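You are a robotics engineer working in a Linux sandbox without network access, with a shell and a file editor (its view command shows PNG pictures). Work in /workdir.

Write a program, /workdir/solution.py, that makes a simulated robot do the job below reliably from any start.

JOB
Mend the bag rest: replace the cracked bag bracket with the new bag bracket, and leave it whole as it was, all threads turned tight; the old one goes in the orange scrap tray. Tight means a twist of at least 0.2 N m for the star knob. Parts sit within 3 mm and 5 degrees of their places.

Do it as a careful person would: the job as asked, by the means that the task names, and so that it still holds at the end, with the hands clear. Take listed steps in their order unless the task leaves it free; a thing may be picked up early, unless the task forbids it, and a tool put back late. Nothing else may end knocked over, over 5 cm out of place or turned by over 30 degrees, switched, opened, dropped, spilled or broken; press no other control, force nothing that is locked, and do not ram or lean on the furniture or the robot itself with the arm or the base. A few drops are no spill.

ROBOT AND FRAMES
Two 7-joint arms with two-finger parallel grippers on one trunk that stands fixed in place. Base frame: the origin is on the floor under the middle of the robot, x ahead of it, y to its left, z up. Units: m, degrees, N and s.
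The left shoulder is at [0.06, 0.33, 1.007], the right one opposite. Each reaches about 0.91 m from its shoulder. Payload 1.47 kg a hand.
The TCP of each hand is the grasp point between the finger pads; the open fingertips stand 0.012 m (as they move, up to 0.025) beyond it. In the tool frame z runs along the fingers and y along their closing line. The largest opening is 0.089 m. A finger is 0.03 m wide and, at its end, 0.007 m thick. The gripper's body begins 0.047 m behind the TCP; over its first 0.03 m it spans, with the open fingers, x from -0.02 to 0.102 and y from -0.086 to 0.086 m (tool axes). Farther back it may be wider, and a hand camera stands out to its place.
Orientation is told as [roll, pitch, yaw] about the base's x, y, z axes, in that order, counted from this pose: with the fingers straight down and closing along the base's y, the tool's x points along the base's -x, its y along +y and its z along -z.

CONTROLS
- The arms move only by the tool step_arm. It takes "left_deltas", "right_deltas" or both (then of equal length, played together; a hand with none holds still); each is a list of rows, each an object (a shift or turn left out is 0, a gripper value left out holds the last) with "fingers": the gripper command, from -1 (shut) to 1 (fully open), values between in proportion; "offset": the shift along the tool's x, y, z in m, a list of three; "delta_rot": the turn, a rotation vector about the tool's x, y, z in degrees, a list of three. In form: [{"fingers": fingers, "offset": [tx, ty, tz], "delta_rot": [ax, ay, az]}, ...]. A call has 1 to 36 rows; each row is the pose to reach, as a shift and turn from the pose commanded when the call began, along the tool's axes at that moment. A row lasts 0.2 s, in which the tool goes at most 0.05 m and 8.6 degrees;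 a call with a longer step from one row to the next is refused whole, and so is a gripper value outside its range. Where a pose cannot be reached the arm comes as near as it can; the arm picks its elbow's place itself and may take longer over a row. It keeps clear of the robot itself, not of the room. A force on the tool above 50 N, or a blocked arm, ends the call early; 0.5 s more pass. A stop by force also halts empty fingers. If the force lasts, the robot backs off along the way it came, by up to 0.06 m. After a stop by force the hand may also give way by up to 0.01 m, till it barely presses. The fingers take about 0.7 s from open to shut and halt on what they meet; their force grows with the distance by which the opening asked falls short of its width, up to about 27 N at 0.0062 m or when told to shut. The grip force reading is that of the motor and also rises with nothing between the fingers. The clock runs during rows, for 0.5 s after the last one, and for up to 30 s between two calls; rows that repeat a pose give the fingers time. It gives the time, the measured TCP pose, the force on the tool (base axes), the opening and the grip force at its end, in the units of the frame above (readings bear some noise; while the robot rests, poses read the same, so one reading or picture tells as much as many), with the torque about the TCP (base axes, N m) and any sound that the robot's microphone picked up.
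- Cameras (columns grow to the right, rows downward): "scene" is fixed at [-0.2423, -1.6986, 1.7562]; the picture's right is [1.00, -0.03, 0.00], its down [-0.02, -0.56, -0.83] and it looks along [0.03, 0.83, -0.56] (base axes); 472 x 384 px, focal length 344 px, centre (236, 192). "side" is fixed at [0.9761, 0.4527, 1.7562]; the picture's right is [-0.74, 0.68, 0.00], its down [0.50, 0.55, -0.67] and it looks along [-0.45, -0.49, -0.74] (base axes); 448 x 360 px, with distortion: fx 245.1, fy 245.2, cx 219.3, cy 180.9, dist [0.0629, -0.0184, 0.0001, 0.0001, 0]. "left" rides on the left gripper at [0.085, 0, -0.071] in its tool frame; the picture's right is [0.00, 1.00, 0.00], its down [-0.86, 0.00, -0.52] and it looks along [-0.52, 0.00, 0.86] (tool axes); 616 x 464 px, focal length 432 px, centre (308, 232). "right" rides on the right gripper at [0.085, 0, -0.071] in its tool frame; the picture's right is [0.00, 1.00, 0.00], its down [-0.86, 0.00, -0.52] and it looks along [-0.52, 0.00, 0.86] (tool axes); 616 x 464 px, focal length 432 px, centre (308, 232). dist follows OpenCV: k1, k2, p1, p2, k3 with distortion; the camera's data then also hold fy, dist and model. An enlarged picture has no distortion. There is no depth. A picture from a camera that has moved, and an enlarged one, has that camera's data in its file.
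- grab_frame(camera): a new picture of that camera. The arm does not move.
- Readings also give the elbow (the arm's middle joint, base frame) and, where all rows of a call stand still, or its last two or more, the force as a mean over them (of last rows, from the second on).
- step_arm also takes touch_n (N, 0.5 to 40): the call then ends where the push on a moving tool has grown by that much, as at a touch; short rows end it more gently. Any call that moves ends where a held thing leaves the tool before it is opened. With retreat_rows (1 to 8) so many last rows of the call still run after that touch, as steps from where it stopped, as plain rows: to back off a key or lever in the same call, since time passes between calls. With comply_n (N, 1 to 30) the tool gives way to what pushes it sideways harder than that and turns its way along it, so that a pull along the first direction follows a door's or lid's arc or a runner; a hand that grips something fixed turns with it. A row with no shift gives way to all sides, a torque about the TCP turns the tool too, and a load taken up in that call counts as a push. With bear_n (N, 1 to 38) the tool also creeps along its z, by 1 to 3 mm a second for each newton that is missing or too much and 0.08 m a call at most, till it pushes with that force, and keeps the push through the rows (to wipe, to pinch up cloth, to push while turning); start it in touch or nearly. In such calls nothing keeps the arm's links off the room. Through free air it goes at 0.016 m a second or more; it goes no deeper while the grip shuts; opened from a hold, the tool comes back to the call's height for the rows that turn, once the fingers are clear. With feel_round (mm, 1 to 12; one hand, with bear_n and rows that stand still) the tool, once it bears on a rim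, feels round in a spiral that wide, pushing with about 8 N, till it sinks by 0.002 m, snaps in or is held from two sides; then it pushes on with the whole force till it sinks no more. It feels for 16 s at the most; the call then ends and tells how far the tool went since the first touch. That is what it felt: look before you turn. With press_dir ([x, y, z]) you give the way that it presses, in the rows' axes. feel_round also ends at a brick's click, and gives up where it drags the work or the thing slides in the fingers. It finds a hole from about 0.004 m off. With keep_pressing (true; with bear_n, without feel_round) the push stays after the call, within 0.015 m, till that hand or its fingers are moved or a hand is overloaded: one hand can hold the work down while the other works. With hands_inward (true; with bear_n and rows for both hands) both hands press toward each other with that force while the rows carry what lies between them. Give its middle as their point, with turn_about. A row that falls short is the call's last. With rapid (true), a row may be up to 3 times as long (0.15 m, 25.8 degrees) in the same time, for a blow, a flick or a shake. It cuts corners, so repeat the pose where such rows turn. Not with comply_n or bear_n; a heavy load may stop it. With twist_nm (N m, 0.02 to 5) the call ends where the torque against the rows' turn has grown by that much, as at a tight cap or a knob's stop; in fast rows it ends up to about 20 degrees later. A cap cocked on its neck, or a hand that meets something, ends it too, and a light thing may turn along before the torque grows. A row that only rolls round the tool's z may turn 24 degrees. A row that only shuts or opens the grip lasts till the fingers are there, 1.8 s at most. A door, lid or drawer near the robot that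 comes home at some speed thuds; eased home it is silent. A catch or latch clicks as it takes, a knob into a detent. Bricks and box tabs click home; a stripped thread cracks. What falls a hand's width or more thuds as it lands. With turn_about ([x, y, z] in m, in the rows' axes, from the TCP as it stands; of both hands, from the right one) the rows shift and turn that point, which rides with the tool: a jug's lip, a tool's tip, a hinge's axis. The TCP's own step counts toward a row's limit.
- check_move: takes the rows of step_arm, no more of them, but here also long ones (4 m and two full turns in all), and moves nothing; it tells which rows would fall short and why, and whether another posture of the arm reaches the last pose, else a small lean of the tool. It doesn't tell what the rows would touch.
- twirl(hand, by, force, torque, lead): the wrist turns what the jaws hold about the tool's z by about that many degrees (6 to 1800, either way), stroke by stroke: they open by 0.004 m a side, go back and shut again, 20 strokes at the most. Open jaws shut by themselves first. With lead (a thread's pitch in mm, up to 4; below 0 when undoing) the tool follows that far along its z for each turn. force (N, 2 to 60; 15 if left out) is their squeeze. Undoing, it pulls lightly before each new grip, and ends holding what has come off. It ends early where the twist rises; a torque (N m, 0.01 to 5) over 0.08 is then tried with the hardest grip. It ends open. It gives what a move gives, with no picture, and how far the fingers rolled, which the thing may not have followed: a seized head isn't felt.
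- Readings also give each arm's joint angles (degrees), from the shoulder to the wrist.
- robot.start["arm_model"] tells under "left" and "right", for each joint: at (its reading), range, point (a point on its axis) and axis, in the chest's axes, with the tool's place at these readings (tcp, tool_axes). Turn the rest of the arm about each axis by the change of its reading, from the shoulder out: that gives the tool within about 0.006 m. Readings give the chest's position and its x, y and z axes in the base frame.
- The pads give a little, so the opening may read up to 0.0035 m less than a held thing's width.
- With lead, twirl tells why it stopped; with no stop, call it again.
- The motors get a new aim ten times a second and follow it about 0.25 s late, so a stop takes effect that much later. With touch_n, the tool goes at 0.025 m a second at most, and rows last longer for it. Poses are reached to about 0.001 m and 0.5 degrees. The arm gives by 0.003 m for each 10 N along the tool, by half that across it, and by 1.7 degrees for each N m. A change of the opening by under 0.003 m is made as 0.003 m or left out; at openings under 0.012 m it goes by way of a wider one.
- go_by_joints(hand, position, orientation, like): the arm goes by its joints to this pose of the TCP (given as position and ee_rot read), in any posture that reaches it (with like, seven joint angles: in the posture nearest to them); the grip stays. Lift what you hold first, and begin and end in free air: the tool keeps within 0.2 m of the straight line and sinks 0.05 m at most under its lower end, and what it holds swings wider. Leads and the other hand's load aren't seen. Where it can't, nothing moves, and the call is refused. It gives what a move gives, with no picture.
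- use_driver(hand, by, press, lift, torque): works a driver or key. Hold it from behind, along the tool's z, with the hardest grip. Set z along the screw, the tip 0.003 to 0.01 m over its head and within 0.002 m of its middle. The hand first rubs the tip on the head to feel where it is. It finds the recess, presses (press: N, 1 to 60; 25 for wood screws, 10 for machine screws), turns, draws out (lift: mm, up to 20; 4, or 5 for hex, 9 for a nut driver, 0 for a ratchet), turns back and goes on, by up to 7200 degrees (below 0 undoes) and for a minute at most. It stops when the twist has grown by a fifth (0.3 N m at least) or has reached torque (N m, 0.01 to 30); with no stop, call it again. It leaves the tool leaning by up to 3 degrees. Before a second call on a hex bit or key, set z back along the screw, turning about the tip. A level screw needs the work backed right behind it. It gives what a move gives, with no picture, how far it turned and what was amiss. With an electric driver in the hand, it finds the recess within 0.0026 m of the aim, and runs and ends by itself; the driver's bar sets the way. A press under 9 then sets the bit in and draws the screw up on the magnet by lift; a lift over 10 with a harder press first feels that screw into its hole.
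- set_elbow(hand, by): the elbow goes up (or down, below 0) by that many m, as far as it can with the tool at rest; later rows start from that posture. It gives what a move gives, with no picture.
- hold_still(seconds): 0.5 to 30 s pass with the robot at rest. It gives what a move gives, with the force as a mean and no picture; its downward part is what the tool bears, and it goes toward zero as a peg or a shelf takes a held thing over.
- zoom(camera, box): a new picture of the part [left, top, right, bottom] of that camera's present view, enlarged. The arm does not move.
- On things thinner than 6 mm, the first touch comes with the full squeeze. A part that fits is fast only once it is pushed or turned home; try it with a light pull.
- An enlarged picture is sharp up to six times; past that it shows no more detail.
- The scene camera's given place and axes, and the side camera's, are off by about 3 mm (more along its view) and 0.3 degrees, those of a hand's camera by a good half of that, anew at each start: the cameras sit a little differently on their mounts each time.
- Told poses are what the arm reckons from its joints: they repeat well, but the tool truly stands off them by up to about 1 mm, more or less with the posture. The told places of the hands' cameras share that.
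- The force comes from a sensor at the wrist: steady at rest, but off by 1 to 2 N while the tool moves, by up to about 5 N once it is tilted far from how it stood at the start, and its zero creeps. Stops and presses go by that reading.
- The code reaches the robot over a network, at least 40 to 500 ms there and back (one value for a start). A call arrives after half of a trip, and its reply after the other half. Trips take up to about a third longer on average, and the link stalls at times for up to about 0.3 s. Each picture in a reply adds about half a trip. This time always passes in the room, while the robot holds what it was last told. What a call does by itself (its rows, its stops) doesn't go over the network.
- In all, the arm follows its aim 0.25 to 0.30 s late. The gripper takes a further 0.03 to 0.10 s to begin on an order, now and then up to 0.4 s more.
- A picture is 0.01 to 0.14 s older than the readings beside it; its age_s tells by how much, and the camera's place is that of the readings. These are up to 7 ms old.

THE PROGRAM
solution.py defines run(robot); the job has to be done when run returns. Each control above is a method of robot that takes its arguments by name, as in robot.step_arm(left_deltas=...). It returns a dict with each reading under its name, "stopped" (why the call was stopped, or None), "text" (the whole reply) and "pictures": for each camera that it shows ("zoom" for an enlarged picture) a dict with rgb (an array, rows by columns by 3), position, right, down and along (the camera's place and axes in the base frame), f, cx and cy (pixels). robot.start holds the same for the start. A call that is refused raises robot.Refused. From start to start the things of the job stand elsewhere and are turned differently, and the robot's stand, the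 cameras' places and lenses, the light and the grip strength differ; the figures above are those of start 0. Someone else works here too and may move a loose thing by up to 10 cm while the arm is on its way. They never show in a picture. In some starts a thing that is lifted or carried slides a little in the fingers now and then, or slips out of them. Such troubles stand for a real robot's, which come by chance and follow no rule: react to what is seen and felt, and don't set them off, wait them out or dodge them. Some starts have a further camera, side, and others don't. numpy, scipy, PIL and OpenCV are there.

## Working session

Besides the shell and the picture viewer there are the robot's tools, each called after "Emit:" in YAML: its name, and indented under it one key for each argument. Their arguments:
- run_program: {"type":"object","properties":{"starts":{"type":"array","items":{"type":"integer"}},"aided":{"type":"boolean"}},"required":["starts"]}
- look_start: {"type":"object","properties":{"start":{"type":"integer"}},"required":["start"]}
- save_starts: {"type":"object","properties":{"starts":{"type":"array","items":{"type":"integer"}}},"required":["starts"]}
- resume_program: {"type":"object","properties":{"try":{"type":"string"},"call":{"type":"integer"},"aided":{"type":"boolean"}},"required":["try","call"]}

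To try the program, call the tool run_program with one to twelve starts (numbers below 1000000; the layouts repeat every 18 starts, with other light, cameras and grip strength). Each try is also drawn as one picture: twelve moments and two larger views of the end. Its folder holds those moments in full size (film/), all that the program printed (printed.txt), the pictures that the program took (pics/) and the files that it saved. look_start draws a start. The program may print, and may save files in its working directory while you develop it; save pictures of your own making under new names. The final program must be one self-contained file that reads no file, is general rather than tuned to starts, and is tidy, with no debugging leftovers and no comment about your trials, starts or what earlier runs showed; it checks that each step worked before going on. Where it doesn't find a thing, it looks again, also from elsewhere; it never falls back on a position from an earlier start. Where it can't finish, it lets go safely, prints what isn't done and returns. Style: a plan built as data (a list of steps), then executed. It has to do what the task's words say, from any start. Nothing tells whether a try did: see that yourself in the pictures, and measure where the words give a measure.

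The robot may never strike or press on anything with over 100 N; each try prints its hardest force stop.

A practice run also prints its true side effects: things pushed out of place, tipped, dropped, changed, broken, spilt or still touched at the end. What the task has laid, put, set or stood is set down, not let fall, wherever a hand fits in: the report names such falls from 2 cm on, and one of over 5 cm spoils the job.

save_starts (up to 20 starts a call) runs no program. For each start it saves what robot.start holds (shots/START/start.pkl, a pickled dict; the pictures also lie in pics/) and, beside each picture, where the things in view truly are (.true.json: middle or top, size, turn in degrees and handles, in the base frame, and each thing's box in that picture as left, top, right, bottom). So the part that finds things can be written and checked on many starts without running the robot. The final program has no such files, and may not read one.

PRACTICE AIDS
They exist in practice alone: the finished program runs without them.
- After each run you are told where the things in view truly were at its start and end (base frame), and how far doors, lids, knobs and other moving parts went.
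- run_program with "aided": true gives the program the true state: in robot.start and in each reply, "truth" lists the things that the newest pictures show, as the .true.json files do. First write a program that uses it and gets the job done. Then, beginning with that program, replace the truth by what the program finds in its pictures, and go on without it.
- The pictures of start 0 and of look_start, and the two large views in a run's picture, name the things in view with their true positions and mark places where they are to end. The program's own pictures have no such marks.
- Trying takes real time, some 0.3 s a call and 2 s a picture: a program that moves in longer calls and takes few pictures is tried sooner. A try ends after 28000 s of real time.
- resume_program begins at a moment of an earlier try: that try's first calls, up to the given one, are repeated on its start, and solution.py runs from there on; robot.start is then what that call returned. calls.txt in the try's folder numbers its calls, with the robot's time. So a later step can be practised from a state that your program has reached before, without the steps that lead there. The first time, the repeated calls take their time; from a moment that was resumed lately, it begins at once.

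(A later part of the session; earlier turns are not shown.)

```bash
cd /workdir && sed -n 1,360p src/f_job.py
```

```text
# ---------------------------------------------------------------- the job

class Job:
    """What is known of the bench, and the actions that the plan is made of."""

    def __init__(self, robot):
        self.robot = robot
        self.hands = [Hand(robot, "left"), Hand(robot, "right")]
        self.middle = np.mean([hand.pose[1, 3] for hand in self.hands])
        self.things = {thing.name: thing for thing in (
            Thing("first knob", KNOB, frame((-STUD_PITCH / 2, 0, KNOB_SEAT)), fitted=True),
            Thing("second knob", KNOB, frame((STUD_PITCH / 2, 0, KNOB_SEAT)), fitted=True),
            Thing("clamp plate", PLATE, frame((0, 0, PLATE_SEAT)), fitted=True),
            Thing("cracked bracket", BRACKET, frame((0, 0, BRACKET_SEAT)), fitted=True, cracked=True),
            Thing("new bracket", BRACKET, frame((0, 0, BRACKET_SEAT))),
            Thing("scrap tray", TRAY))}
        self.tray = self.things["scrap tray"]
        self.knobs = [thing for thing in self.things.values() if thing.part is KNOB]
        self.rest = self.bench = self.fitter = None
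        self.views = [(hand, hand.view(robot.start["pictures"][hand.side])) for hand in self.hands]

    # Going about

    def travel(self, hand, goal, width=None):
        """Go to a pose low over the bench, but clear of all that stands on it."""
        for other in self.hands:
            if other is not hand and self.bench is not None:
                self.withdraw(other)
        self.cross(hand, goal, width)

    def cross(self, hand, goal, width=None):
        hand.raise_elbow()
        way = [hand.aim] + [hand.within_reach(pose) for pose in hand.way(hand.aim, goal, 0.025)]
        if self.bench is not None:
            points = np.concatenate([hand_points(hand.width), hand_points(width or hand.width)])
            if hand.load is not None:
                points = np.concatenate([points, placed(hand.held, hand.load.part.points)])
            heights = self.bench.heights(hand.load, grow=0.015)
            lifts = [max(0, 0.014 - self.bench.clearance(heights, placed(pose, points))) for pose in way]
            lifts = ndimage.maximum_filter1d(lifts, 3)
            way = [hand.within_reach(raised(pose, lift)) for pose, lift in zip(way, lifts)]
        corners = [hand.aim, way[0], *way, way[-1], goal]
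        hand.follow([pose for pair in zip(corners, corners[1:]) for pose in hand.way(*pair, 0.035)], width)

    def withdraw(self, hand):
        if apart(hand.pose, hand.home) > 0.02:
            self.cross(hand, hand.home)

    def release(self, hand):
        """Let go and draw back far enough to see what was held."""
        hand.open_to(hand.width + 0.011)
        clear, back = (hand.within_reach(hand.aim @ frame((0, 0, -way)), 0) for way in (0.022, 0.075))
        hand.follow(hand.way(hand.aim, clear, 0.012) + hand.way(clear, back, 0.025))

    # Finding things

    def free_eyes(self):
        """The hands that may go looking: only the one with a load, if there is one."""
        return [hand for hand in self.hands if hand.load is not None] or self.hands

    def lookouts(self):
        """Views of the whole bench from one place after another, each with its hand."""
        for (x, y, z), hand in itertools.product(LOOKOUTS, self.free_eyes()):
            over = frame((x, self.middle + hand.sign * y, z)) @ FINGERS_DOWN
            if not 0 < hand.roll_at(over) < ROLL_RANGE[1]:
                over = hand.upright(over[:3, 3], 5)
            self.travel(hand, hand.within_reach(over, 0.02), FULL_OPEN)
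            yield hand, hand.look_past_load()

    def look_round(self, place):
        """Views of a place from four sides."""
        hand = min(self.free_eyes(), key=lambda hand: np.linalg.norm(hand.shoulder - place))
        for roll in (30, 130, 230, 330):
            over = hand.upright((*place[:2], self.bench.top + 0.22), roll) @ frame((0.04, 0, 0))
            self.travel(hand, hand.within_reach(over, 0.015), FULL_OPEN)
            yield hand.look_past_load()

    def others(self, thing):
        return [t for t in self.things.values() if t is not thing and t.pose is not None and not t.lost]

    def sight(self, thing, view):
        """The pose of a thing that stands upright on the bench, if this view shows it."""
        part, top, others = thing.part, self.rest[2, 3], self.others(thing)
        if part is KNOB:
            poses = [pose for pose in upright_knobs(view, top) if apart(pose, thing.pose) < 0.35
                     and all(apart(pose, other.pose) > 0.015 for other in others)]
            return min(poses, key=lambda pose: apart(pose, thing.pose), default=None)

        def is_it(pose, match, share):
            mixed_up = part is BRACKET and shows_crack(view, pose) == (not thing.cracked)
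            return match > 0.5 and share > 0.5 and not mixed_up

        if thing.pose is not None:
            guess = frame((*thing.pose[:2, 3], top), heading(thing.pose))
            fit = fit_edges([view], part.edges, guess, (0.004, 0.004, 0, 0, 0, 3))
            if fit[1] > 0.52 and is_it(*fit):
                return fit[0]
        step = part.width / 6
        places = self.rest[:3, 3] + grid(np.arange(-0.2, 0.25, step), np.arange(-0.55, 0.55, step), [0])
        places = places[view.under(may_show(view, part, self.rest), places + (0, 0, part.middle_height)) > 0]
        for pose, other in [(self.rest, REST_FOOT)] + [(t.pose, t.part) for t in others] * (part is not TRAY):
            places = places[~covers(other, pose, places)]
        if thing.pose is not None:
            places = places[np.linalg.norm(places[:, :2] - thing.pose[:2, 3], axis=1) < 0.22]
        poses = np.repeat([frame(yaw=yaw) for yaw in search_yaws(part)], len(places), 0)
        poses[:, :3, 3] = np.tile(places, (len(search_yaws(part)), 1))
        fits = search_edges([view], part, poses, (step, 0.7 * step, 0, 0, 0, 3), 6)
        return next((pose for k, (pose, *quality) in enumerate(fits) if is_it(pose, *quality)
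                     and not any(covers(part, better, pose[:3, 3]) for better, *_ in fits[:k])), None)

    def sight_fallen(self, thing, near, views):
        """The pose of a thing that may lie any way near a place, if these views show it."""
        part, bench, step = thing.part, self.bench, thing.part.width / 6
        heights = bench.heights(thing, clutter=False, studs=False)
        places = grid(*[np.arange(-0.14, 0.14, step)] * 2, [0])
        places = places[np.linalg.norm(places, axis=1) < 0.14] + (*near[:2], bench.top)
        for twin in (other for other in self.others(thing) if other.part is part):
            places = places[np.linalg.norm(places[:, :2] - twin.pose[:2, 3], axis=1) > 0.75 * part.width]
        middles = places + np.outer(heights[bench.index(places)] + part.middle_height, (0, 0, 1))
        places = places[sum(view.under(may_show(view, part, self.rest), middles) * 1 for view in views) > 1]
        lying = bench.resting_poses(part, places, heights)
        perched = bench.resting_poses(part, places, bench.heights(thing, grow=0.005, clutter=False))
        perched = perched[perched[:, 2, 3] > np.maximum(lying[:, 2, 3], bench.top + 0.04) + 0.004]
        fits = search_edges(views, part, np.concatenate([lying, perched]), (step, step, step, 12, 4, 3), 10)
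        for pose, match, share in fits:
            if match > part.sure_match and share > 0.2 and bench.clearance(heights, middle(part, pose)[None]) > -0.002:
                return right_way_up(views, pose) if part is KNOB and abs(pose[2, 2]) > 0.7 else pose
        return None

    def sightings(self, thing, view):
        """One try after another to see a thing, first near its last place, then from afar."""
        def search_round(place):
            return self.sight_fallen(thing, place, list(self.look_round(place)))

        if view is not None:
            yield self.sight(thing, view)
        if thing is not self.tray:
            yield search_round(thing.pose[:3, 3])
        searched = [thing.pose[:3, 3]]
        for _, view in self.lookouts():
            if thing.part is not KNOB:
                yield self.sight(thing, view)
                continue
            for twin in (other for other in self.others(thing) if other.part is KNOB):
                view.hide_part(KNOB, twin.pose)
            for place in knob_patches(view, self.bench.top):
                if place[0] > self.bench.front and np.linalg.norm(searched - place, axis=1).min() > 0.08:
                    searched.append(place)
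                    yield search_round(place)

    def find(self, thing, view=None):
        """Bring up to date where a thing is, and whether it stands on the bench or on the studs."""
        thing.lost = True
        pose = next((pose for pose in self.sightings(thing, view) if pose is not None), None)
        if pose is None:
            raise Mishap(f"the {thing.name} is not to be seen")
        if thing.part is PLATE and pose[2, 2] < 0:
            pose = turned_over(PLATE, pose)
        pose = max((pose @ frame(yaw=turn) for turn in thing.part.turns), key=lambda p: p[:3, 0] @ thing.pose[:3, 0])
        level = frame((*pose[:2, 3], self.bench.top), heading(pose))
        thing.fitted = thing.seat is not None and self.is_seated(thing, pose)
        if thing.fitted:
            pose = self.rest @ thing.seat
        elif tilt(pose) < 12 and apart(pose, level) < 0.003 and (
                thing is self.tray or not covers(TRAY, self.tray.pose, pose[:3, 3])):
            pose = level
        thing.pose, thing.askew, thing.lost = pose, not thing.fitted and pose is not level, False

    def is_seated(self, thing, pose):
        off = inverse(self.rest @ thing.seat) @ pose
        if thing.part is KNOB:
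            return np.hypot(*off[:2, 3]) < 0.004 and abs(off[2, 3]) < THREAD_LENGTH + 0.003 and tilt(off) < 15
        return apart(off, np.eye(4)) < 0.004 and abs(off[2, 0]) < 0.05 and abs(wrapped(heading(off), 180)) < 4

    def known(self, name):
        """The thing of that name, looked for first if it was lost."""
        if self.things[name].lost:
            self.find(self.things[name])
        return self.things[name]

    def survey(self):
        """Find the rest, the tray and the new bracket, and map the bench."""
        loose = [thing for thing in self.things.values() if not thing.fitted]
        tried = 0
        for hand in self.hands:
            hand.move(hand.home, 0.035)
        for hand, view in self.lookouts():
            self.views.append((hand, view))
            if self.rest is None:
                self.set_rest(sight_rest(view))
            if self.rest is not None:
                for (_, view), thing in itertools.product(self.views[2 + tried:], loose):
                    if thing.pose is None:
                        thing.pose = self.sight(thing, view)
                tried = len(self.views) - 2
                if tried > 1 and all(thing.pose is not None for thing in loose):
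                    return self.map_bench()
        raise Mishap("the rest, the tray or the new bracket is not to be seen")

    def set_rest(self, rest):
        self.rest = rest
        for thing in self.things.values():
            if thing.fitted and rest is not None:
                thing.pose = rest @ thing.seat

    def map_bench(self):
        self.bench = Bench(self.rest, list(self.things.values()), [view for _, view in self.views])

    # Measuring the rest

    def measure_rest(self):
        """Each hand that can work at the rest learns where the studs are and how its camera sits."""
        def slack(hand):
            return min(hand.slack(knob.pose @ grip_pose(KNOB)) for knob in self.knobs)

        other, self.fitter = sorted(self.hands, key=slack)
        sightings = self.sight_knobs(self.fitter)
        self.calibrate(self.fitter, sightings, 0.005)
        self.rest = self.fitter.rest = raised(self.fitter.rest, self.knob_excess(self.knobs[0]))
        self.calibrate(self.fitter, sightings, 0.0003)
        self.set_rest(self.fitter.rest)
        if slack(other) > -0.055:
            self.calibrate(other, self.sight_knobs(other), 0.0007)
        for thing in self.things.values():
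            if not thing.fitted:
                self.refine_survey(thing)
        self.map_bench()

    def refine_survey(self, thing):
        fits, guess = [], frame((*thing.pose[:2, 3], self.rest[2, 3]), heading(thing.pose))
        for hand, view in self.views[2:]:
            view.correct(hand.camera_error)
            fits.append(fit_edges([view], thing.part.edges, guess, (0.004, 0.004, 0, 0, 0, 2)))
        thing.pose = max(fits, key=lambda fit: merit(*fit[1:]))[0]

    def sight_knobs(self, hand):
        """The pixels of the knobs' holes, seen with the wrist rolled to four sides."""
        over = hand.within_reach(hand.upright(placed(self.rest, (0, 0, 0.148)), 45), 0.015)
        self.travel(hand, over, FULL_OPEN)
        sightings = []
        for turn in range(4):
            if turn:
                hand.roll(90 * hand.sign)
            view = hand.look()
            for pose, knob in itertools.product(upright_knobs(view, self.rest[2, 3] + KNOB_SEAT), self.knobs):
                if apart(pose, self.rest @ knob.seat) < 0.015:
                    sightings.append((view, knob, view.project(placed(pose, (0, 0, KNOB.height)))))
        if len(sightings) < 5:
            raise Mishap(f"the {hand.side} camera does not show the knobs")
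        return sightings

    def calibrate(self, hand, sightings, height_doubt):
        spread = np.array([0.02, 0.02, height_doubt, 5] + [0.002] * 3 + [0.2] * 3)

        def unpack(units):
            values = units * spread
            return self.rest @ frame(values[:3], values[3]), values[4:]

        def misfit(units):
            (rest, error), misses = unpack(units), []
            for view, knob, pixel in sightings:
                view.correct(error)
                misses.append(view.project(placed(rest @ knob.seat, (0, 0, KNOB.height))) - pixel)
            return np.append(np.ravel(misses) / 0.7, units)

        fit = least_squares(misfit, np.zeros(10), loss="soft_l1")
        if np.median(abs(fit.fun[:-10])) > 3:
            raise Mishap(f"the {hand.side} camera's views of the knobs disagree")
        hand.rest, hand.camera_error = unpack(fit.x)

    def knob_excess(self, knob):
        """By how much a knob's top stands above its place when seated, felt with the shut fingers."""
        hand = self.fitter
        top = placed(hand.rest @ knob.seat, (0, 0, KNOB.height + fingertip(0)))
        on_top = hand.upright(top, np.clip(hand.roll_at(hand.pose), *ROLL_RANGE))
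        self.travel(hand, raised(on_top, 0.014), 0.0)
        if not hand.feel(raised(on_top, -0.010), 0.0015):
            raise Mishap(f"the {knob.name} is not to be felt")
        excess = hand.pose[2, 3] - top[2]
        hand.move(raised(on_top, 0.014))
        return excess

    # Choosing grips

    def strain(self, hand, tool, rise, heights, width):
        """The cost of working at a tool pose: infinite out of reach, high close to other things."""
        slack = min(hand.slack(tool), hand.slack(raised(tool, rise)))
        if slack < 0.003 or not ROLL_RANGE[0] - 5 < hand.roll_at(tool) < ROLL_RANGE[1] + 3:
            return np.inf
        overlap = -self.bench.clearance(heights, placed(tool, hand_points(width)))
        return 100 * max(0, 0.025 - slack) + 300 * max(0, overlap)

    def goals(self, thing, place, hand):
        """The poses in which a hand may leave a thing at a place, and how far above it comes in."""
        if place == "studs":
            return [hand.rest @ thing.seat], STUD_TOP + 0.008 - thing.seat[2, 3]
        if place == "tray":
            return [self.tray.pose @ frame((x, 0, TRAY_FLOOR)) for x in (0, -0.006, 0.006)], TRAY.height + 0.012
        return self.bench.free_spots(thing, hand if thing.part is BRACKET else self.fitter), 0.02

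    def best_goal(self, hand, thing, held, place, goals, rise, heights, roll):
        """Of the goals and the part's like turns, the pose that a grip reaches best, with its cost."""
        best, stance = (np.inf, None), slant(thing.part, held, 0 if place == "tray" else MAX_LEAN)
        width = gripped_width(thing.part, held) + 2 * FINGER_ROOM
        for (rank, goal), turn in itertools.product(enumerate(goals), thing.part.turns):
            if 0.1 * rank < best[0]:
                pose = goal @ frame(yaw=turn) @ stance
                tool = pose @ inverse(held)
                cost = self.strain(hand, tool, rise, heights, width) + 0.1 * rank + abs(hand.roll_at(tool) - roll) / 400
                cost += 0.5 * (place == "studs" and thing.part is PLATE and turn != 0)
                best = min(best, (cost, pose), key=lambda option: option[0])
        return best

    def pose_for(self, hand, thing):
        return hand.rest @ thing.seat if thing.fitted else thing.pose

    def choose_grip(self, thing, place):
        """The hand and grip that serve both to take a thing and to leave it at a place, if any do."""
        part, best = thing.part, (np.inf, None)
        heights, lift = self.bench.heights(thing, grow=0.005), self.bench.lift(thing, thing.pose)
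        goal_heights = self.bench.heights(thing, self.tray, grow=0.005) if place == "tray" else heights
        grips = askew_grips(part, thing.pose) if thing.askew else level_grips(part, place == "bench" and not thing.fitted)
        grips = sorted(grips, key=lambda option: option[0])
        for hand in self.hands:
            if hand.rest is None and (thing.fitted or place == "studs"):
                continue
            goals, rise = self.goals(thing, place, hand)
            for cost, grip in grips:
                cost += 0.3 * (hand is not self.fitter)
                tool, held = self.pose_for(hand, thing) @ grip, inverse(grip)
                if cost < best[0]:
                    cost += abs(hand.roll_at(tool) - 180) / 400 + self.strain(
                        hand, tool, lift, heights, gripped_width(part, held) + 2 * FINGER_ROOM)
                if cost < best[0]:
                    cost += self.best_goal(hand, thing, held, place, goals, rise, goal_heights, hand.roll_at(tool))[0]
                    best = min(best, (cost, (hand, grip)), key=lambda option: option[0])
        return best[1]

    # Taking and leaving

    def holder(self, thing):
        return next((hand for hand in self.hands if hand.load is thing), None)

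    def pick_up(self, thing, place):
        """Take a thing with a grip that will serve at a place. Returns the hand that has it."""
        if self.holder(thing):
            return self.holder(thing)
        if thing.hemmed and not thing.fitted and not thing.askew:
            self.drag_clear(thing)
        for _ in range(2 * TRIES):
            choice = None if thing.askew and place == "studs" else self.choose_grip(thing, place)
            if choice is None and place != "bench" and not thing.fitted:
                self.set_down(self.pick_up(thing, "bench"))
                continue
            if choice is None:
                raise Mishap(f"the {thing.name} is out of reach")
            hand, grip = choice
            pose, opening = self.pose_for(hand, thing), gripped_width(thing.part, inverse(grip)) + 2 * FINGER_ROOM
            hover = hand.within_reach(pose @ grip @ frame((0, 0, -0.05 - 0.18 * thing.part.length)), 0.008)
            self.travel(hand, hover, opening)
```

```bash
cd /workdir && sed -n 360,700p src/f_job.py; cat build.sh; ls dev runs
```

```text
            self.travel(hand, hover, opening)
            if not thing.fitted and not thing.askew:
                self.find(thing, hand.look())
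            step = change(pose, self.pose_for(hand, thing))
            if np.linalg.norm(step[:3]) < 0.008 and np.linalg.norm(step[3:]) < (30 if thing.part is KNOB else 5):
                if apart(hand.pose, hover) < 0.01:
                    self.close_on(hand, thing, grip)
                    self.lift_off(hand)
                    return hand
        raise Mishap(f"the {thing.name} does not stay in one place")

    def drag_clear(self, thing):
        """Slide a thing into the open, with the shut fingers bearing on its top."""
        shift, heights = self.bench.way_out(thing), self.bench.heights(thing, grow=0.005)
        top = placed(thing.pose, (0, 0, thing.part.middle_height + fingertip(0)))
        options = [(hand, hand.upright(top, roll)) for hand in self.hands for roll in span(*ROLL_RANGE, 15)]
        costs = [sum(self.strain(hand, frame(way) @ tool, 0.04, heights, 0) for way in (STILL, shift))
                 for hand, tool in options]
        if shift.any() and min(costs) < np.inf:
            hand, tool = options[np.argmin(costs)]
            self.travel(hand, raised(tool, 0.02), 0.0)
            thing.lost = True
            if hand.feel(raised(tool, -0.005)):
                hand.follow(hand.way(hand.aim, frame(shift) @ hand.aim, 0.004), bear_n=6)
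            hand.move(hand.within_reach(raised(hand.pose, 0.03)))
            self.find(thing)

    def close_on(self, hand, thing, grip):
        """Bring the open fingers down round a thing and shut them on it."""
        pose, thing.lost = self.pose_for(hand, thing), True
        tool = pose @ grip
        for goal in (hand.within_reach(tool @ frame((0, 0, -thing.part.height - 0.002))), tool):
            thing.hemmed = hand.feel(goal, 0.004, 4)
            if thing.hemmed:
                raise Mishap(f"the fingers met something on their way round the {thing.name}")
            hand.settle(goal)
        force = hand.force
        hand.play([(STILL, STILL, 0.0)])
        if not hand.grips(thing.part, inverse(grip)):
            raise Mishap(f"the fingers shut to {hand.width:.3f} m, not on the {thing.name}")
        push = (hand.force - force) * (1, 1, 0)
        if np.linalg.norm(push) > 4:
            hand.move(frame(push * SIDE_GIVE) @ hand.pose)
        hand.load, hand.held, thing.lost = thing, inverse(hand.pose) @ pose, False
        hand.held[1, 3] = inverse(grip)[1, 3]

    def lift_off(self, hand):
        """Draw the load straight up, clear of the studs or whatever else is round it."""
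        thing = hand.load
        height = hand.load_height() + self.bench.lift(thing, hand.pose @ hand.held)
        for _ in range(4):
            before = hand.force
            goal = raised(hand.pose, height - hand.load_height())
            if not hand.feel(goal, 0.005, 12) or apart(hand.pose, goal) < 0.003:
                thing.fitted = False
                return
            hand.move(frame((hand.force - before) * (1, 1, 0) * SIDE_GIVE - (0, 0, 0.002)) @ hand.pose)
        raise Mishap(f"the {thing.name} sticks")

    def check_grip(self, hand):
        """See how the load sits in the fingers now. Returns whether that could be told."""
        part, views, pose = hand.load.part, [hand.look()], hand.pose @ hand.held
        if part is KNOB:
            seen, match, _ = fit_edges(views, KNOB.hole, pose, (0.0025, 0.0025, 0, 0, 0, 0))
            good = match > 0.5 and apart(seen, pose) < 0.003
        else:
            fits = [fit_edges(views, part.edges, pose, np.multiply((0.003, 0.0006, 0.002, 0, 2, 0.4), wide))
                    for wide in (1, (3, 1, 3, 1, 3, 1))]
            seen, match, _ = fits[int(merit(*fits[1][1:]) > merit(*fits[0][1:]) + 0.02)]
            good = match > 0.5
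        if good:
            hand.held = inverse(hand.pose) @ seen
        return good

    def carry(self, hand, place):
        """Bring the load over a place. Returns the pose in which it is to be left."""
        thing = hand.load
        goals, rise = self.goals(thing, place, hand)
        heights = self.bench.heights(thing, self.tray if place == "tray" else None, grow=0.005)
        _, goal = self.best_goal(hand, thing, hand.held, place, goals, rise, heights, hand.roll_at(hand.pose))
        if goal is None:
            raise Mishap(f"this grip does not bring the {thing.name} to the {place}")
        self.travel(hand, hand.tool_for(raised(goal, rise)))
        return goal

    def lower(self, hand, goal):
        """Lower the load till it is borne. Returns how far above the goal it stands then."""
        if not hand.feel(hand.tool_for(raised(goal, -0.012))):
            hand.move(hand.tool_for(raised(goal, 0.02)))
            raise Mishap(f"nothing bears the {hand.load.name}")
        if hand.load_height() - goal[2, 3] > 0.003 and hand.load.part is not KNOB:
            self.check_grip(hand)
        return hand.load_height() - goal[2, 3]

    def leave(self, hand, goal):
        """Let go of the load and see that it stays as it was put."""
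        thing = hand.load
        thing.pose, thing.askew = goal, False
        self.release(hand)
        seen, match, _ = fit_edges([hand.look()], thing.part.edges, goal, (0.003, 0.003, 0, 0, 0, 2))
        if match < 0.42 or tilt(goal) > 1 or thing.fitted and apart(seen, goal) > 0.004:
            self.find(thing)
        elif not thing.fitted:
            thing.pose = seen

    def set_down(self, hand):
        """Stand the load on a free spot of the bench."""
        thing = hand.load
        goal = self.carry(hand, "bench")
        if thing.part is not KNOB and self.check_grip(hand):
            hand.move(hand.tool_for(raised(goal, 0.015)))
        if self.lower(hand, goal) > 0.012:
            self.bench.ground[self.bench.index(placed(goal, thing.part.points))] = 0.05
            hand.move(hand.tool_for(raised(goal, 0.04)))
            raise Mishap(f"something is in the way of the {thing.name}")
        self.leave(hand, goal)

    def slip_on(self, hand):
        """Slide the load down the studs as far as it goes without being turned."""
        thing = hand.load
        goal = self.carry(hand, "studs")
        over = raised(goal, STUD_TOP + 0.003 - thing.seat[2, 3])
        for radius in (3, 4.5, 6):
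            if not self.check_grip(hand):
                break
            hand.settle(hand.tool_for(over))
            gap = self.lower(hand, raised(goal, thing.undone))
            if gap > 0.003:
                hand.feel_for_holes(radius)
                gap = hand.load_height() - goal[2, 3] - thing.undone
            if abs(gap) < 0.003:
                thing.fitted, thing.pose = True, goal
                return
            hand.feel(raised(hand.pose, over[2, 3] + 0.004 - hand.load_height()), 0.004, 15)
        raise Mishap(f"the {thing.name} does not go onto the studs in this grip")

    # Threads

    def knob_grip(self, knob):
        """Where the TCP grips a knob on its stud."""
        return placed(raised(self.fitter.rest @ knob.seat, knob.undone), grip_pose(KNOB)[:3, 3])

    def come_to_knob(self, knob, direction):
        """Put the open fingers round a knob on its stud, wound back for a stroke."""
        hand = self.fitter
        tool = hand.upright(self.knob_grip(knob), ROLL_RANGE[0 if direction * hand.sign > 0 else 1])
        self.travel(hand, hand.within_reach(raised(tool, 0.025)), KNOB.width + 2 * FINGER_ROOM)
        hand.move(raised(tool, KNOB.height))
        if hand.feel(tool, 0.004, 4):
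            knob.lost = True
            raise Mishap(f"the fingers met something on their way round the {knob.name}")
        hand.settle(tool)

    def stroke(self, knob, direction, **options):
        """Shut on the knob and turn it anticlockwise (1) or clockwise (-1). Returns whether that ended early."""
        hand, angle = self.fitter, direction * np.ptp(ROLL_RANGE)
        before = hand.roll_at(hand.pose)
        stopped = hand.roll(angle, THREAD_LEAD * angle / 360, 0.0, **options)
        if not hand.grips(KNOB):
            knob.lost = True
            raise Mishap(f"the fingers are not on the {knob.name}")
        turns = direction * abs(hand.roll_at(hand.pose) - before) / 360
        knob.undone = np.clip(knob.undone + THREAD_LEAD * turns, 0, THREAD_LENGTH)
        return stopped

    def wind_back(self, knob, direction):
        """Open, come back onto the stud's axis, and roll to where a stroke begins."""
        hand = self.fitter
        angle = hand.sign * (ROLL_RANGE[0 if direction * hand.sign > 0 else 1] - hand.roll_at(hand.pose))
        if hand.roll(angle, 0, KNOB.width + 0.010, self.knob_grip(knob)):
            raise Mishap("the hand was stopped while winding back")

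    @staticmethod
    def comes_free(hand):
        """Whether the knob in the fingers follows a light pull."""
        start, before = hand.pose, hand.force
        hand.feel(raised(start, 0.005), 0.0015, 5)
        free = hand.pose[2, 3] - start[2, 3] > 0.0035 and before[2] - hand.force[2] < 3.5
        if not free:
            hand.move(start)
        return free

    def unscrew(self, knob):
        hand = self.fitter
        self.come_to_knob(knob, 1)
        for _ in range(STROKES):
            self.stroke(knob, 1)
            if knob.undone > THREAD_LENGTH - 0.8 * THREAD_LEAD and self.comes_free(hand):
                hand.load, hand.held = knob, inverse(grip_pose(KNOB))
                return self.lift_off(hand)
            self.wind_back(knob, 1)
        raise Mishap(f"the {knob.name} does not come off")

    def screw_down(self, knob):
        """Run a knob down its thread and tighten it."""
        hand = self.fitter
        self.come_to_knob(knob, -1)
        for _ in range(STROKES):
            stopped = self.stroke(knob, -1, twist_nm=0.12)
            self.wind_back(knob, -1)
            if stopped:
                break
        twist = self.tighten(hand)
        self.release(hand)
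        if twist < TIGHT + 0.03:
            raise Mishap(f"the {knob.name} takes a twist of only {twist:.2f} N m")

    @staticmethod
    def tighten(hand):
        """Turn in small steps till the wrist feels the twist aimed at. Returns the most it felt."""
        zero, twists = hand.twist, [0.0]
        hand.play([(STILL, STILL, 0.0)])
        while len(twists) < 32 and np.mean(twists[-2:]) < TIGHT_AIM:
            hand.roll(-2.5)
            twists.append(hand.twist - zero)
        return np.convolve(twists, (0.5, 0.5), "valid").max()

    # The plan's steps

    def take_off(self, name):
        """Take a part off the rest and stand it on the bench."""
        thing = self.known(name)
        if thing.fitted and thing.part is KNOB:
            self.unscrew(thing)
        for _ in range(TRIES):
            if not (thing.fitted or thing.askew or self.holder(thing)):
                return
            self.set_down(self.pick_up(thing, "bench"))
        raise Mishap(f"the {thing.name} does not stand on the bench")

    def lies_in_tray(self, thing):
        points = placed(thing.pose, thing.part.points)
        return (covers(TRAY, self.tray.pose, points).all() and abs(thing.pose[2, 0]) < 0.1
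                and points[:, 2].min() < self.bench.top + TRAY_FLOOR + 0.006)

    def scrap(self, name):
        """Lay a part in the tray."""
        thing = self.known(name)
        if self.lies_in_tray(thing) and not self.holder(thing):
            return
        hand = self.pick_up(thing, "tray")
        for _ in range(3):
            goal = self.carry(hand, "tray")
            self.check_grip(hand)
            seen, match, share = fit_edges(
                [hand.look_past_load()], TRAY.edges, self.tray.pose, (0.001, 0.003, 0, 0, 0, 1.5))
            if match > 0.45 and share > 0.1 and apart(seen, self.tray.pose) < 0.005:
                goal, self.tray.pose = seen @ inverse(self.tray.pose) @ goal, seen
                break
            self.find(self.tray)
        else:
            raise Mishap("the tray does not stay in one place")
        hand.move(hand.tool_for(raised(goal, TRAY.height + 0.004)))
        if self.lower(hand, goal) > 0.008:
            hand.move(hand.tool_for(raised(goal, TRAY.height + 0.015)))
            raise Mishap(f"the {thing.name} stops short of the tray's floor")
        self.leave(hand, goal)
        if not self.lies_in_tray(thing):
            raise Mishap(f"the {thing.name} does not lie in the tray")

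    def fit(self, name):
        """Put the bracket or the plate over the studs."""
        thing = self.known(name)
        if not thing.fitted:
            hand = self.pick_up(thing, "studs")
            self.slip_on(hand)
            self.leave(hand, thing.pose)
        if not thing.fitted:
            raise Mishap(f"the {thing.name} is not on its seat")

    def screw_on(self, name):
        """Put a knob on its stud, turn it tight and feel that it is seated."""
        knob = self.known(name)
        if not knob.fitted:
            hand = self.pick_up(knob, "studs")
            knob.undone = THREAD_LENGTH
            self.slip_on(hand)
            self.release(hand)
        self.screw_down(knob)
        excess = self.knob_excess(knob)
        if abs(excess) > 0.002:
            raise Mishap(f"the {knob.name} is tight {excess:.4f} m above its seat")

    def recover(self):
        """Put down safely whatever is held, and draw the hands up."""
        for hand in self.hands:
            hand.read(self.robot.hold_still(seconds=0.5))
            if hand.load is not None and not hand.load.fitted:
                self.set_down(hand)
            elif self.bench is not None and hand.pose[2, 3] < self.bench.top + 0.13:
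                hand.open_to(max(hand.width + 0.010, 0.036))
                hand.feel(hand.within_reach(raised(hand.pose, 0.04)), 0.005, 10)

    def clear_hands(self):
        for hand in self.hands:
            if hand.load is not None:
                hand.feel(raised(hand.pose, self.bench.top - 0.01 - hand.load_height()), 0.004)
                self.release(hand)
            self.withdraw(hand)


PLAN = [
    ("find the rest, the tray and the new bracket", Job.survey),
    ("measure the rest", Job.measure_rest),
    ("unscrew the first knob", Job.take_off, "first knob"),
    ("unscrew the second knob", Job.take_off, "second knob"),
    ("lift off the clamp plate", Job.take_off, "clamp plate"),
    ("lay the cracked bracket in the scrap tray", Job.scrap, "cracked bracket"),
    ("fit the new bracket", Job.fit, "new bracket"),
    ("put the clamp plate back", Job.fit, "clamp plate"),
    ("screw the first knob tight", Job.screw_on, "first knob"),
    ("screw the second knob tight", Job.screw_on, "second knob"),
]


def attempt(robot, what, action, *arguments):
    """Whether an action ran through; if not, says why."""
    try:
        action(*arguments)
        return True
    except (Mishap, robot.Refused) as mishap:
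        print(f"Trouble ({what}): {mishap}")
        return False


def run(robot):
    job = Job(robot)
    for number, (what, action, *arguments) in enumerate(PLAN):
        for _ in range(TRIES):
            if attempt(robot, what, action, job, *arguments):
                break
            any(attempt(robot, "let go safely", job.recover) for _ in range(TRIES))
        else:
            print("Not done:", "; ".join(step[0] for step in PLAN[number:]))
            break
    else:
        print("Done: the new bracket is fitted, both knobs are tight and the cracked bracket is in the tray.")
    any(attempt(robot, "clear the hands", job.clear_hands) for _ in range(TRIES))
#!/bin/bash
cd /workdir
cat src/a_head.py src/b_parts.py src/c_vision.py src/d_hand.py src/e_bench.py src/f_job.py > clean.py
if [ "$1" = clean ]; then cp clean.py solution.py; else cat clean.py dev/debug.py > solution.py; fi
if [ "$1" = drops ]; then sed -i "s/^_DROPS = 0/_DROPS = ${2:-0.7}/" solution.py; fi
python -m pyflakes clean.py 2>/dev/null; python -c "import ast;ast.parse(open('/workdir/solution.py').read())"; wc -l clean.py
dev:
cam.py
debug.py
ed.py
fake.py
hunt.py
lib0.py
resume.py
show.sh
src_021
src_022
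t1.py
t2.py
t3.py
t4.py
t5.py
t6.py
tight.py

runs:
002_start0
003_start2
004_start2
005_start1
005_start14
005_start15
005_start17
006_start6
007_start6
008_start6
009_start6
010_start6
011_start5
012_start5
013_start0
013_start1
013_start17
013_start6
014_start1
015_start0
015_start1
015_start17
015_start6
016_start0
017_start20
017_start21
017_start22
017_start26
017_start27
017_start32
017_start33
017_start35
018_start35
019_start32
020_start33
021_start35
021_start36
021_start37
021_start40
021_start41
021_start43
021_start46
021_start47
021_start48
021_start49
021_start52
021_start53
022_start36
022_start37
022_start40
022_start47
023_start36
024_start40
025_start54
025_start55
025_start57
025_start60
025_start62
025_start63
025_start67
025_start68
```

```bash
cd /workdir && cat dev/debug.py; cat dev/show.sh; dev/show.sh 025_start55 84 112 220
```

```text
# ======== development logging (not part of the final program)
import pickle as _pk, time as _time, builtins as _bi, traceback as _tb
_LOG = open('debug.txt', 'w'); _N = [0, 0.0]; _TRUTH = {}; _META = []; _FITS = []
def _P(T): return 'None' if T is None else f"({T[0,3]:.4f},{T[1,3]:.4f},{T[2,3]:.4f} y{heading(T):.1f} t{tilt(T):.1f})"
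def _log(*a): _bi.print(f"[{_N[0]} {_N[1]:.0f}s]", *a, file=_LOG, flush=True)
def print(*a): _bi.print(f"[{_N[0]} {_N[1]:.0f}s]", *a); _log('!!', *a)
_SHORT = {'new bag bracket': 'new', 'cracked bag bracket': 'old', 'clamp plate': 'plate', 'star knob': 'knob', 'orange scrap tray': 'tray'}
class _Proxy:
    def __init__(s, r): s._r = r; s.start = r.start; s.Refused = r.Refused
    def __getattr__(s, name):
        f = getattr(s._r, name)
        def call(**kw):
            _N[0] += 1
            r = f(**kw)
            _N[1] = r.get('t', _N[1])
            if name == 'grab_frame':
                t = r.get('truth')
                if t:
                    t = t['things'] if isinstance(t, dict) else t
                    _TRUTH['now'] = t
                    _log('   truth', ' '.join(f"{_SHORT[x['name']]}({x['centre'][0]:.3f},{x['centre'][1]:.3f},{x['centre'][2]-(x['size'][2]/2 if x['tilt'] < 4 else 0):.3f} y{x['yaw']:.0f} t{x['tilt']})" for x in t if x['name'] in _SHORT))
            else:
                h = 'left' if ('left_deltas' in kw or kw.get('hand') == 'left') else 'right'
                if name == 'hold_still': h = _TRUTH.get('hand', h)
                _TRUTH['hand'] = h
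                rows = kw.get(h + '_deltas', [])
                o = {k: v for k, v in kw.items() if not k.endswith('deltas') and k != 'press_dir'}
                extra = [l for l in r['text'].split('\n') if not l.startswith(('left_', 'right_', 'chest', 't:', 'truth', 'stopped', 'right joints', 'left joints'))]
                _log('     .', h[0], name[:4], len(rows), o or '', r[h + '_position'], r[h + '_ee_rot'], 'F', r[h + '_ft_force'], 'Tz', r[h + '_torque'][2], 'w', r[h + '_gripper_width'], 'g', round(r[h + '_grip_force']), 'j', ','.join(str(round(x)) for x in r[h + '_joint angles']), ('STOP ' + r['stopped'][:110]) if r['stopped'] else '', ' '.join(extra)[:200])
            return r
        return call
_look = Hand.look
def _look2(self):
    v = _look(self); v.n = _N[0]
    _META.append(dict(n=_N[0], side=self.side, tool=self.pose, width=self.width, err=self.camera_error, held=self.held, load=self.load and self.load.name, truth=_TRUTH.get('now'), rest=self.rest))
    _pk.dump((_META, _FITS), open('meta.pkl', 'wb'))
    return v
Hand.look = _look2
_fit = fit_edges; _QUIET = [0]
def fit_edges(views, edges, pose, spread):
    r = _fit(views, edges, pose, spread)
    name = {id(KNOB.hole): 'HOLE', id(KNOB.edges): 'KNOB', id(PLATE.edges): 'PLATE', id(BRACKET.edges): 'BRACKET', id(TRAY.edges): 'TRAY'}[id(edges)]
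    if not _QUIET[0]:
        _FITS.append((getattr(views[0], 'n', 0), name, pose, spread, r))
        d = inverse(pose) @ r[0]
        _log('   fit', name, _P(r[0]), f"m{r[1]:.2f} s{r[2]:.2f} d", np.round(d[:3, 3] * 1e3, 1), np.round(Rotation.from_matrix(d[:3, :3]).as_rotvec(degrees=True), 1))
    return r
_search = search_edges
def search_edges(views, part, poses, spread, count):
    _QUIET[0] = 1; t = _time.process_time(); r = _search(views, part, poses, spread, count); _QUIET[0] = 0
    _log('   search', len(views), len(poses), f"{_time.process_time()-t:.1f}s", [f"{_P(p)} m{m:.2f} s{s:.2f}" for p, m, s in r[:3]])
    return r
_HUNTS = []
_fallen = Job.sight_fallen
def _fallen2(self, thing, near, views):
    b = self.bench
    h = dict(name=thing.name, near=near, ns=[v.n for v in views], rest=self.rest, poses={t.name: t.pose for t in self.things.values()}, ground=b.ground, corner=b.corner, front=b.front, truth=_TRUTH.get('now'))
    h['found'] = r = _fallen(self, thing, near, views)
    _HUNTS.append(h); _pk.dump(_HUNTS, open('hunts.pkl', 'wb'))
    return r
Job.sight_fallen = _fallen2
_DROPS = 0
_follow = Hand.follow; _DROPPED = {}; _RNG = []
def _follow2(self, poses, width=None, **o):
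    if not _RNG: _RNG.append(np.random.default_rng(int(abs(self.robot.start['right_position'][0] * 1e4 + self.robot.start['left_position'][1] * 1e7))))
    if _DROPS and self.load is not None and not o and len(poses) > 6:
        key = self.load.name, _STEP[0]
        if _DROPPED.get(key, 0) < 1 and _RNG[0].random() < _DROPS * (0.6 if self.load.part is KNOB else 1):
            _DROPPED[key] = _DROPPED.get(key, 0) + 1
            k = min(len(poses) - 3, int(_RNG[0].exponential(2.0)) + 1)
            _log('INDUCED DROP', key, k, len(poses))
            self.play([(*np.split(change(self.aim, p), 2), None if i < k else self.width + 0.012) for i, p in enumerate(poses[:k + 2])])
    return _follow(self, poses, width, **o)
Hand.follow = _follow2
_STEP = ['']
def _fake_move(job, thing):
    key = thing.name, 'move'
    if _DROPS and key not in _DROPPED and not thing.fitted and not thing.askew and not thing.lost and not job.holder(thing):
        _DROPPED[key] = 1
        if _RNG[0].random() < (0.6 if thing.part in (TRAY, PLATE) else 0.25):
            room = job.bench.room(thing)
            for _ in range(300):
                a, r = _RNG[0].uniform(0, 6.28), _RNG[0].uniform(0.02, 0.10)
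                pose = frame((r * np.cos(a), r * np.sin(a), 0)) @ thing.pose @ frame(yaw=_RNG[0].uniform(-25, 25))
                if room[job.bench.index(placed(pose, thing.part.points))].min() > 0.01:
                    _log('FAKED MOVE', thing.name, _P(thing.pose), _P(pose)); thing.pose = pose; break
_fit_step, _scrap, _screw = Job.fit, Job.scrap, Job.screw_on
def _wrap(f, tray=False):
    def g(job, name): _fake_move(job, job.tray if tray else job.things[name]); return f(job, name)
    return g
_W = {Job.fit: _wrap(Job.fit), Job.screw_on: _wrap(Job.screw_on), Job.scrap: _wrap(Job.scrap, True)}
PLAN[:] = [(w, _W.get(a, a), *r) for w, a, *r in PLAN]
_crack = shows_crack
def shows_crack(view, pose):
    r = _crack(view, pose); _log('   crack', r); return r
def _trace(name):
    f = getattr(Job, name); static = isinstance(Job.__dict__[name], staticmethod)
    def show(x):
        if isinstance(x, np.ndarray) and x.shape == (4, 4): return _P(x)
        if isinstance(x, Thing): return x.name
        if isinstance(x, Hand): return x.side
        if isinstance(x, (float, np.floating)): return f"{x:.4f}"
        if isinstance(x, tuple): return '(' + ' '.join(map(show, x)) + ')'
        return str(x)[:30] if isinstance(x, (str, int, bool, np.bool_, type(None))) else '_'
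    def g(*a, **k):
        r = f(*a, **k)
        _log(' <', name, *[show(x) for x in a[0 if static else 1:]], '->', show(r))
        if name == 'calibrate': _log('     rest', _P(a[1].rest), 'cam', np.round(a[1].camera_error * ([1e3] * 3 + [1] * 3), 2), len(a[2]))
        if name == 'map_bench': b = a[0].bench; _pk.dump((b.ground, b.heights(), b.corner, b.front), open('map.pkl', 'wb'))
        return r
    setattr(Job, name, staticmethod(g) if static else g)
for _n in ('sight', 'sight_fallen', 'drag_clear', 'leave', 'calibrate', 'knob_excess', 'choose_grip', 'pick_up', 'check_grip', 'carry', 'lower', 'set_down', 'slip_on', 'comes_free', 'unscrew', 'tighten', 'recover', 'map_bench'):
    if _n in Job.__dict__: _trace(_n)
_attempt = attempt
def attempt(robot, what, action, *a):
    if what != 'let go safely': _STEP[0] = what
    _log('==', what); return _attempt(robot, what, action, *a)
_run = run
def run(robot):
    try: _run(_Proxy(robot))
    except Exception: print(_tb.format_exc()[-900:])
    _pk.dump((_META, _FITS), open('meta.pkl', 'wb'))
    print('cpu', round(_time.process_time()))
#!/bin/bash
awk -v a=$2 -v b=$3 '{n=substr($1,2)+0} n>=a&&n<=b' /workdir/runs/$1/debug.txt | grep -v "${5:-truth}" | sed 's/     \. /. /; s/stopped in row/row/; s/the force on the tool changed by as much as was asked.*/touch/' | cut -c1-${4:-200}
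[84 231s] . r step 16  [0.687, -0.1387, 0.9599] [0.1, -0.1, -14.8] F [0.4, 0.1, -0.3] Tz 0.0 w 0.0888 g 0 j 3,42,25,61,-16,80,-141  
[86 236s] . r step 18  [0.7054, -0.1245, 0.9594] [0.0, 0.0, -114.7] F [0.4, 0.3, -0.5] Tz 0.01 w 0.0888 g 0 j 14,48,8,48,-6,84,-45  
[88 241s] . r step 18  [0.7214, -0.1798, 0.9595] [0.0, -0.2, 145.5] F [0.4, 0.3, -0.3] Tz 0.01 w 0.0888 g 0 j 16,49,-8,47,6,85,45  
[90 246s] . r step 18  [0.6977, -0.177, 0.9597] [0.0, -0.1, 45.2] F [0.3, 0.3, -0.2] Tz 0.0 w 0.0888 g 0 j 27,42,-24,61,16,80,141  
[91 246s]    search 4 314783 19.0s ['(0.8174,-0.1133,0.7405 y77.7 t2.8) m0.62 s0.88', '(0.8100,-0.1113,0.7404 y78.5 t65.3) m0.38 s0.89', '(0.7778,-0.0294,0.7914 y41.8 t127.1) m0.34 s0.75']
[91 246s]  < sight_fallen clamp plate _ _ -> (0.8174,-0.1133,0.7405 y77.7 t2.8)
[91 246s] == lay the cracked bracket in the scrap tray
[91 246s] FAKED MOVE scrap tray (0.7146,0.0637,0.7395 y172.2 t0.0) (0.7435,0.0838,0.7395 y-166.0 t0.0)
[91 246s]  < choose_grip cracked bracket tray -> (right (0.0000,0.0000,0.0333 y-0.0 t150.0))
[92 282s] . r step 26  [0.7222, -0.1709, 0.908] [0.3, 22.5, -145.9] F [0.5, 0.6, -0.7] Tz 0.0 w 0.0557 g 0 j 3,31,11,93,5,36,-26  
[93 285s] . r step 10  [0.7305, -0.1696, 0.8905] [0.0, 30.0, -90.0] F [0.5, 0.4, -0.8] Tz 0.04 w 0.0557 g 0 j -13,51,30,66,8,64,-87  
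[94 288s] . r step 9 {'touch_n': 4} [0.7303, -0.152, 0.8596] [-0.1, 30.0, -90.1] F [0.7, 0.3, -0.9] Tz 0.07 w 0.0557 g 0 j -12,53,30,68,7,60,-87  
[95 291s] . r step 13 {'touch_n': 4} [0.7302, -0.126, 0.8143] [-0.1, 30.0, -90.1] F [0.7, 0.1, -0.9] Tz 0.06 w 0.0557 g 0 j -9,57,29,68,7,55,-86  
[96 293s] . r step 1  [0.7306, -0.1264, 0.8147] [0.0, 30.0, -90.1] F [1.0, 0.1, -0.7] Tz 0.07 w 0.0361 g 28 j -9,57,29,68,7,55,-86  
[97 295s] . r step 9 {'touch_n': 12} [0.7309, -0.1267, 0.8591] [0.0, 30.0, -90.1] F [0.7, 0.3, -1.9] Tz 0.05 w 0.0361 g 28 j -9,54,30,66,7,59,-85  
[97 295s]  < pick_up cracked bracket tray -> right
[98 299s] . r step 16  [0.7427, 0.0842, 0.8187] [-0.3, 29.9, -166.1] F [0.2, 0.4, -2.1] Tz -0.01 w 0.0361 g 28 j 42,61,-15,60,4,31,21  
[98 299s]  < carry right tray -> (0.7435,0.0838,0.7435 y14.0 t0.1)
[99 299s]    fit BRACKET (0.7447,0.0837,0.7813 y14.3 t1.1) m0.57 s0.39 d [ 1.4 -1.2 -4.2] [-0.  -1.2  0.1]
[99 299s]    fit BRACKET (0.7447,0.0837,0.7812 y14.3 t1.1) m0.57 s0.39 d [ 1.4 -1.2 -4.3] [ 0.  -1.1  0.1]
[99 299s]  < check_grip right -> True
[100 299s]    fit TRAY (0.7440,0.0823,0.7395 y-165.9 t0.0) m0.02 s0.24 d [-0.1  1.5  0. ] [0.  0.  0.1]
[101 307s] . r step 26  [0.5445, -0.2449, 1.1091] [-0.2, 0.0, 0.0] F [0.6, 0.6, -1.6] Tz -0.01 w 0.0361 g 28 j -14,4,26,90,-2,87,-169  
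[102 308s] . r step 2  [0.5447, -0.2448, 1.1099] [-0.1, -0.1, -0.1] F [0.3, 0.2, -1.4] Tz 0.0 w 0.0361 g 28 j -14,4,26,90,-2,87,-169  
[103 308s]    fit TRAY (0.7422,0.0806,0.7395 y-168.6 t0.0) m0.04 s0.67 d [2.  2.7 0. ] [ 0.   0.  -2.6]
[103 308s]    search 1 1539 0.4s ['(0.7107,0.0701,0.7395 y172.1 t0.0) m0.51 s0.67', '(0.7107,0.0701,0.7395 y172.1 t0.0) m0.51 s0.67', '(0.7106,0.0701,0.7395 y-7.9 t0.0) m0.51 s0.67']
[103 308s]  < sight scrap tray _ -> (0.7107,0.0701,0.7395 y172.1 t0.0)
[104 315s] . r step 26  [0.6845, 0.0247, 0.8665] [-0.2, 24.4, -160.2] F [0.5, 0.2, -0.8] Tz 0.01 w 0.0 g 15 j 33,39,-4,87,-4,30,14 STOP row 26 (right hand): the held thing left the tool; the commanded pose is now the mea
[105 316s] . r hold 0 {'seconds': 0.5} [0.6845, 0.0247, 0.8665] [-0.2, 24.5, -160.1] F [0.5, 0.0, -0.7] Tz 0.02 w 0.0 g 15 j 33,39,-4,87,-4,30,14  
[105 316s] !! Trouble (lay the cracked bracket in the scrap tray): the cracked bracket left the fingers
[105 316s] == let go safely
[106 317s] . r hold 0 {'seconds': 0.5} [0.6845, 0.0247, 0.8665] [-0.2, 24.5, -160.1] F [0.6, 0.1, -0.8] Tz 0.01 w 0.0 g 15 j 33,39,-4,87,-4,30,14  
[107 319s] . r hold 0 {'seconds': 0.5} [0.6845, 0.0247, 0.8665] [-0.2, 24.5, -160.1] F [0.4, 0.1, -0.8] Tz 0.02 w 0.0 g 14 j 33,39,-4,87,-4,30,14  
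[108 320s] . r step 1  [0.6845, 0.0247, 0.8664] [-0.2, 24.5, -160.1] F [0.5, 0.1, -0.8] Tz 0.02 w 0.0361 g 0 j 33,39,-4,87,-4,30,14  
[109 322s] . r step 8 {'touch_n': 10} [0.6847, 0.0247, 0.9071] [-0.2, 24.5, -160.1] F [0.8, 0.0, -0.5] Tz 0.01 w 0.0361 g 0 j 33,36,-4,85,-4,35,14  
[109 322s]  < recover -> None
[109 322s] == lay the cracked bracket in the scrap tray
[110 328s] . r step 24  [0.4196, -0.35, 1.0498] [0.2, -0.1, -33.2] F [0.6, 0.3, -0.5] Tz 0.0 w 0.0361 g 0 j -3,-23,0,126,0,77,-150  
[111 329s] . l set_ 0 {'hand': 'left', 'by': 0.3} [0.4201, 0.3498, 1.0503] [-0.1, 0.0, 32.9] F [0.6, 0.1, 0.1] Tz -0.01 w 0.0888 g 0 j 18,-24,-17,126,-7,78,-144  left hand out of reach, approached as far as the arm can: 
[112 334s] . l step 21  [0.6427, 0.0198, 0.9601] [-0.1, 0.0, 3.6] F [0.2, 0.6, 0.1] Tz -0.01 w 0.0888 g 0 j 29,41,-2,59,2,80,-149  
```

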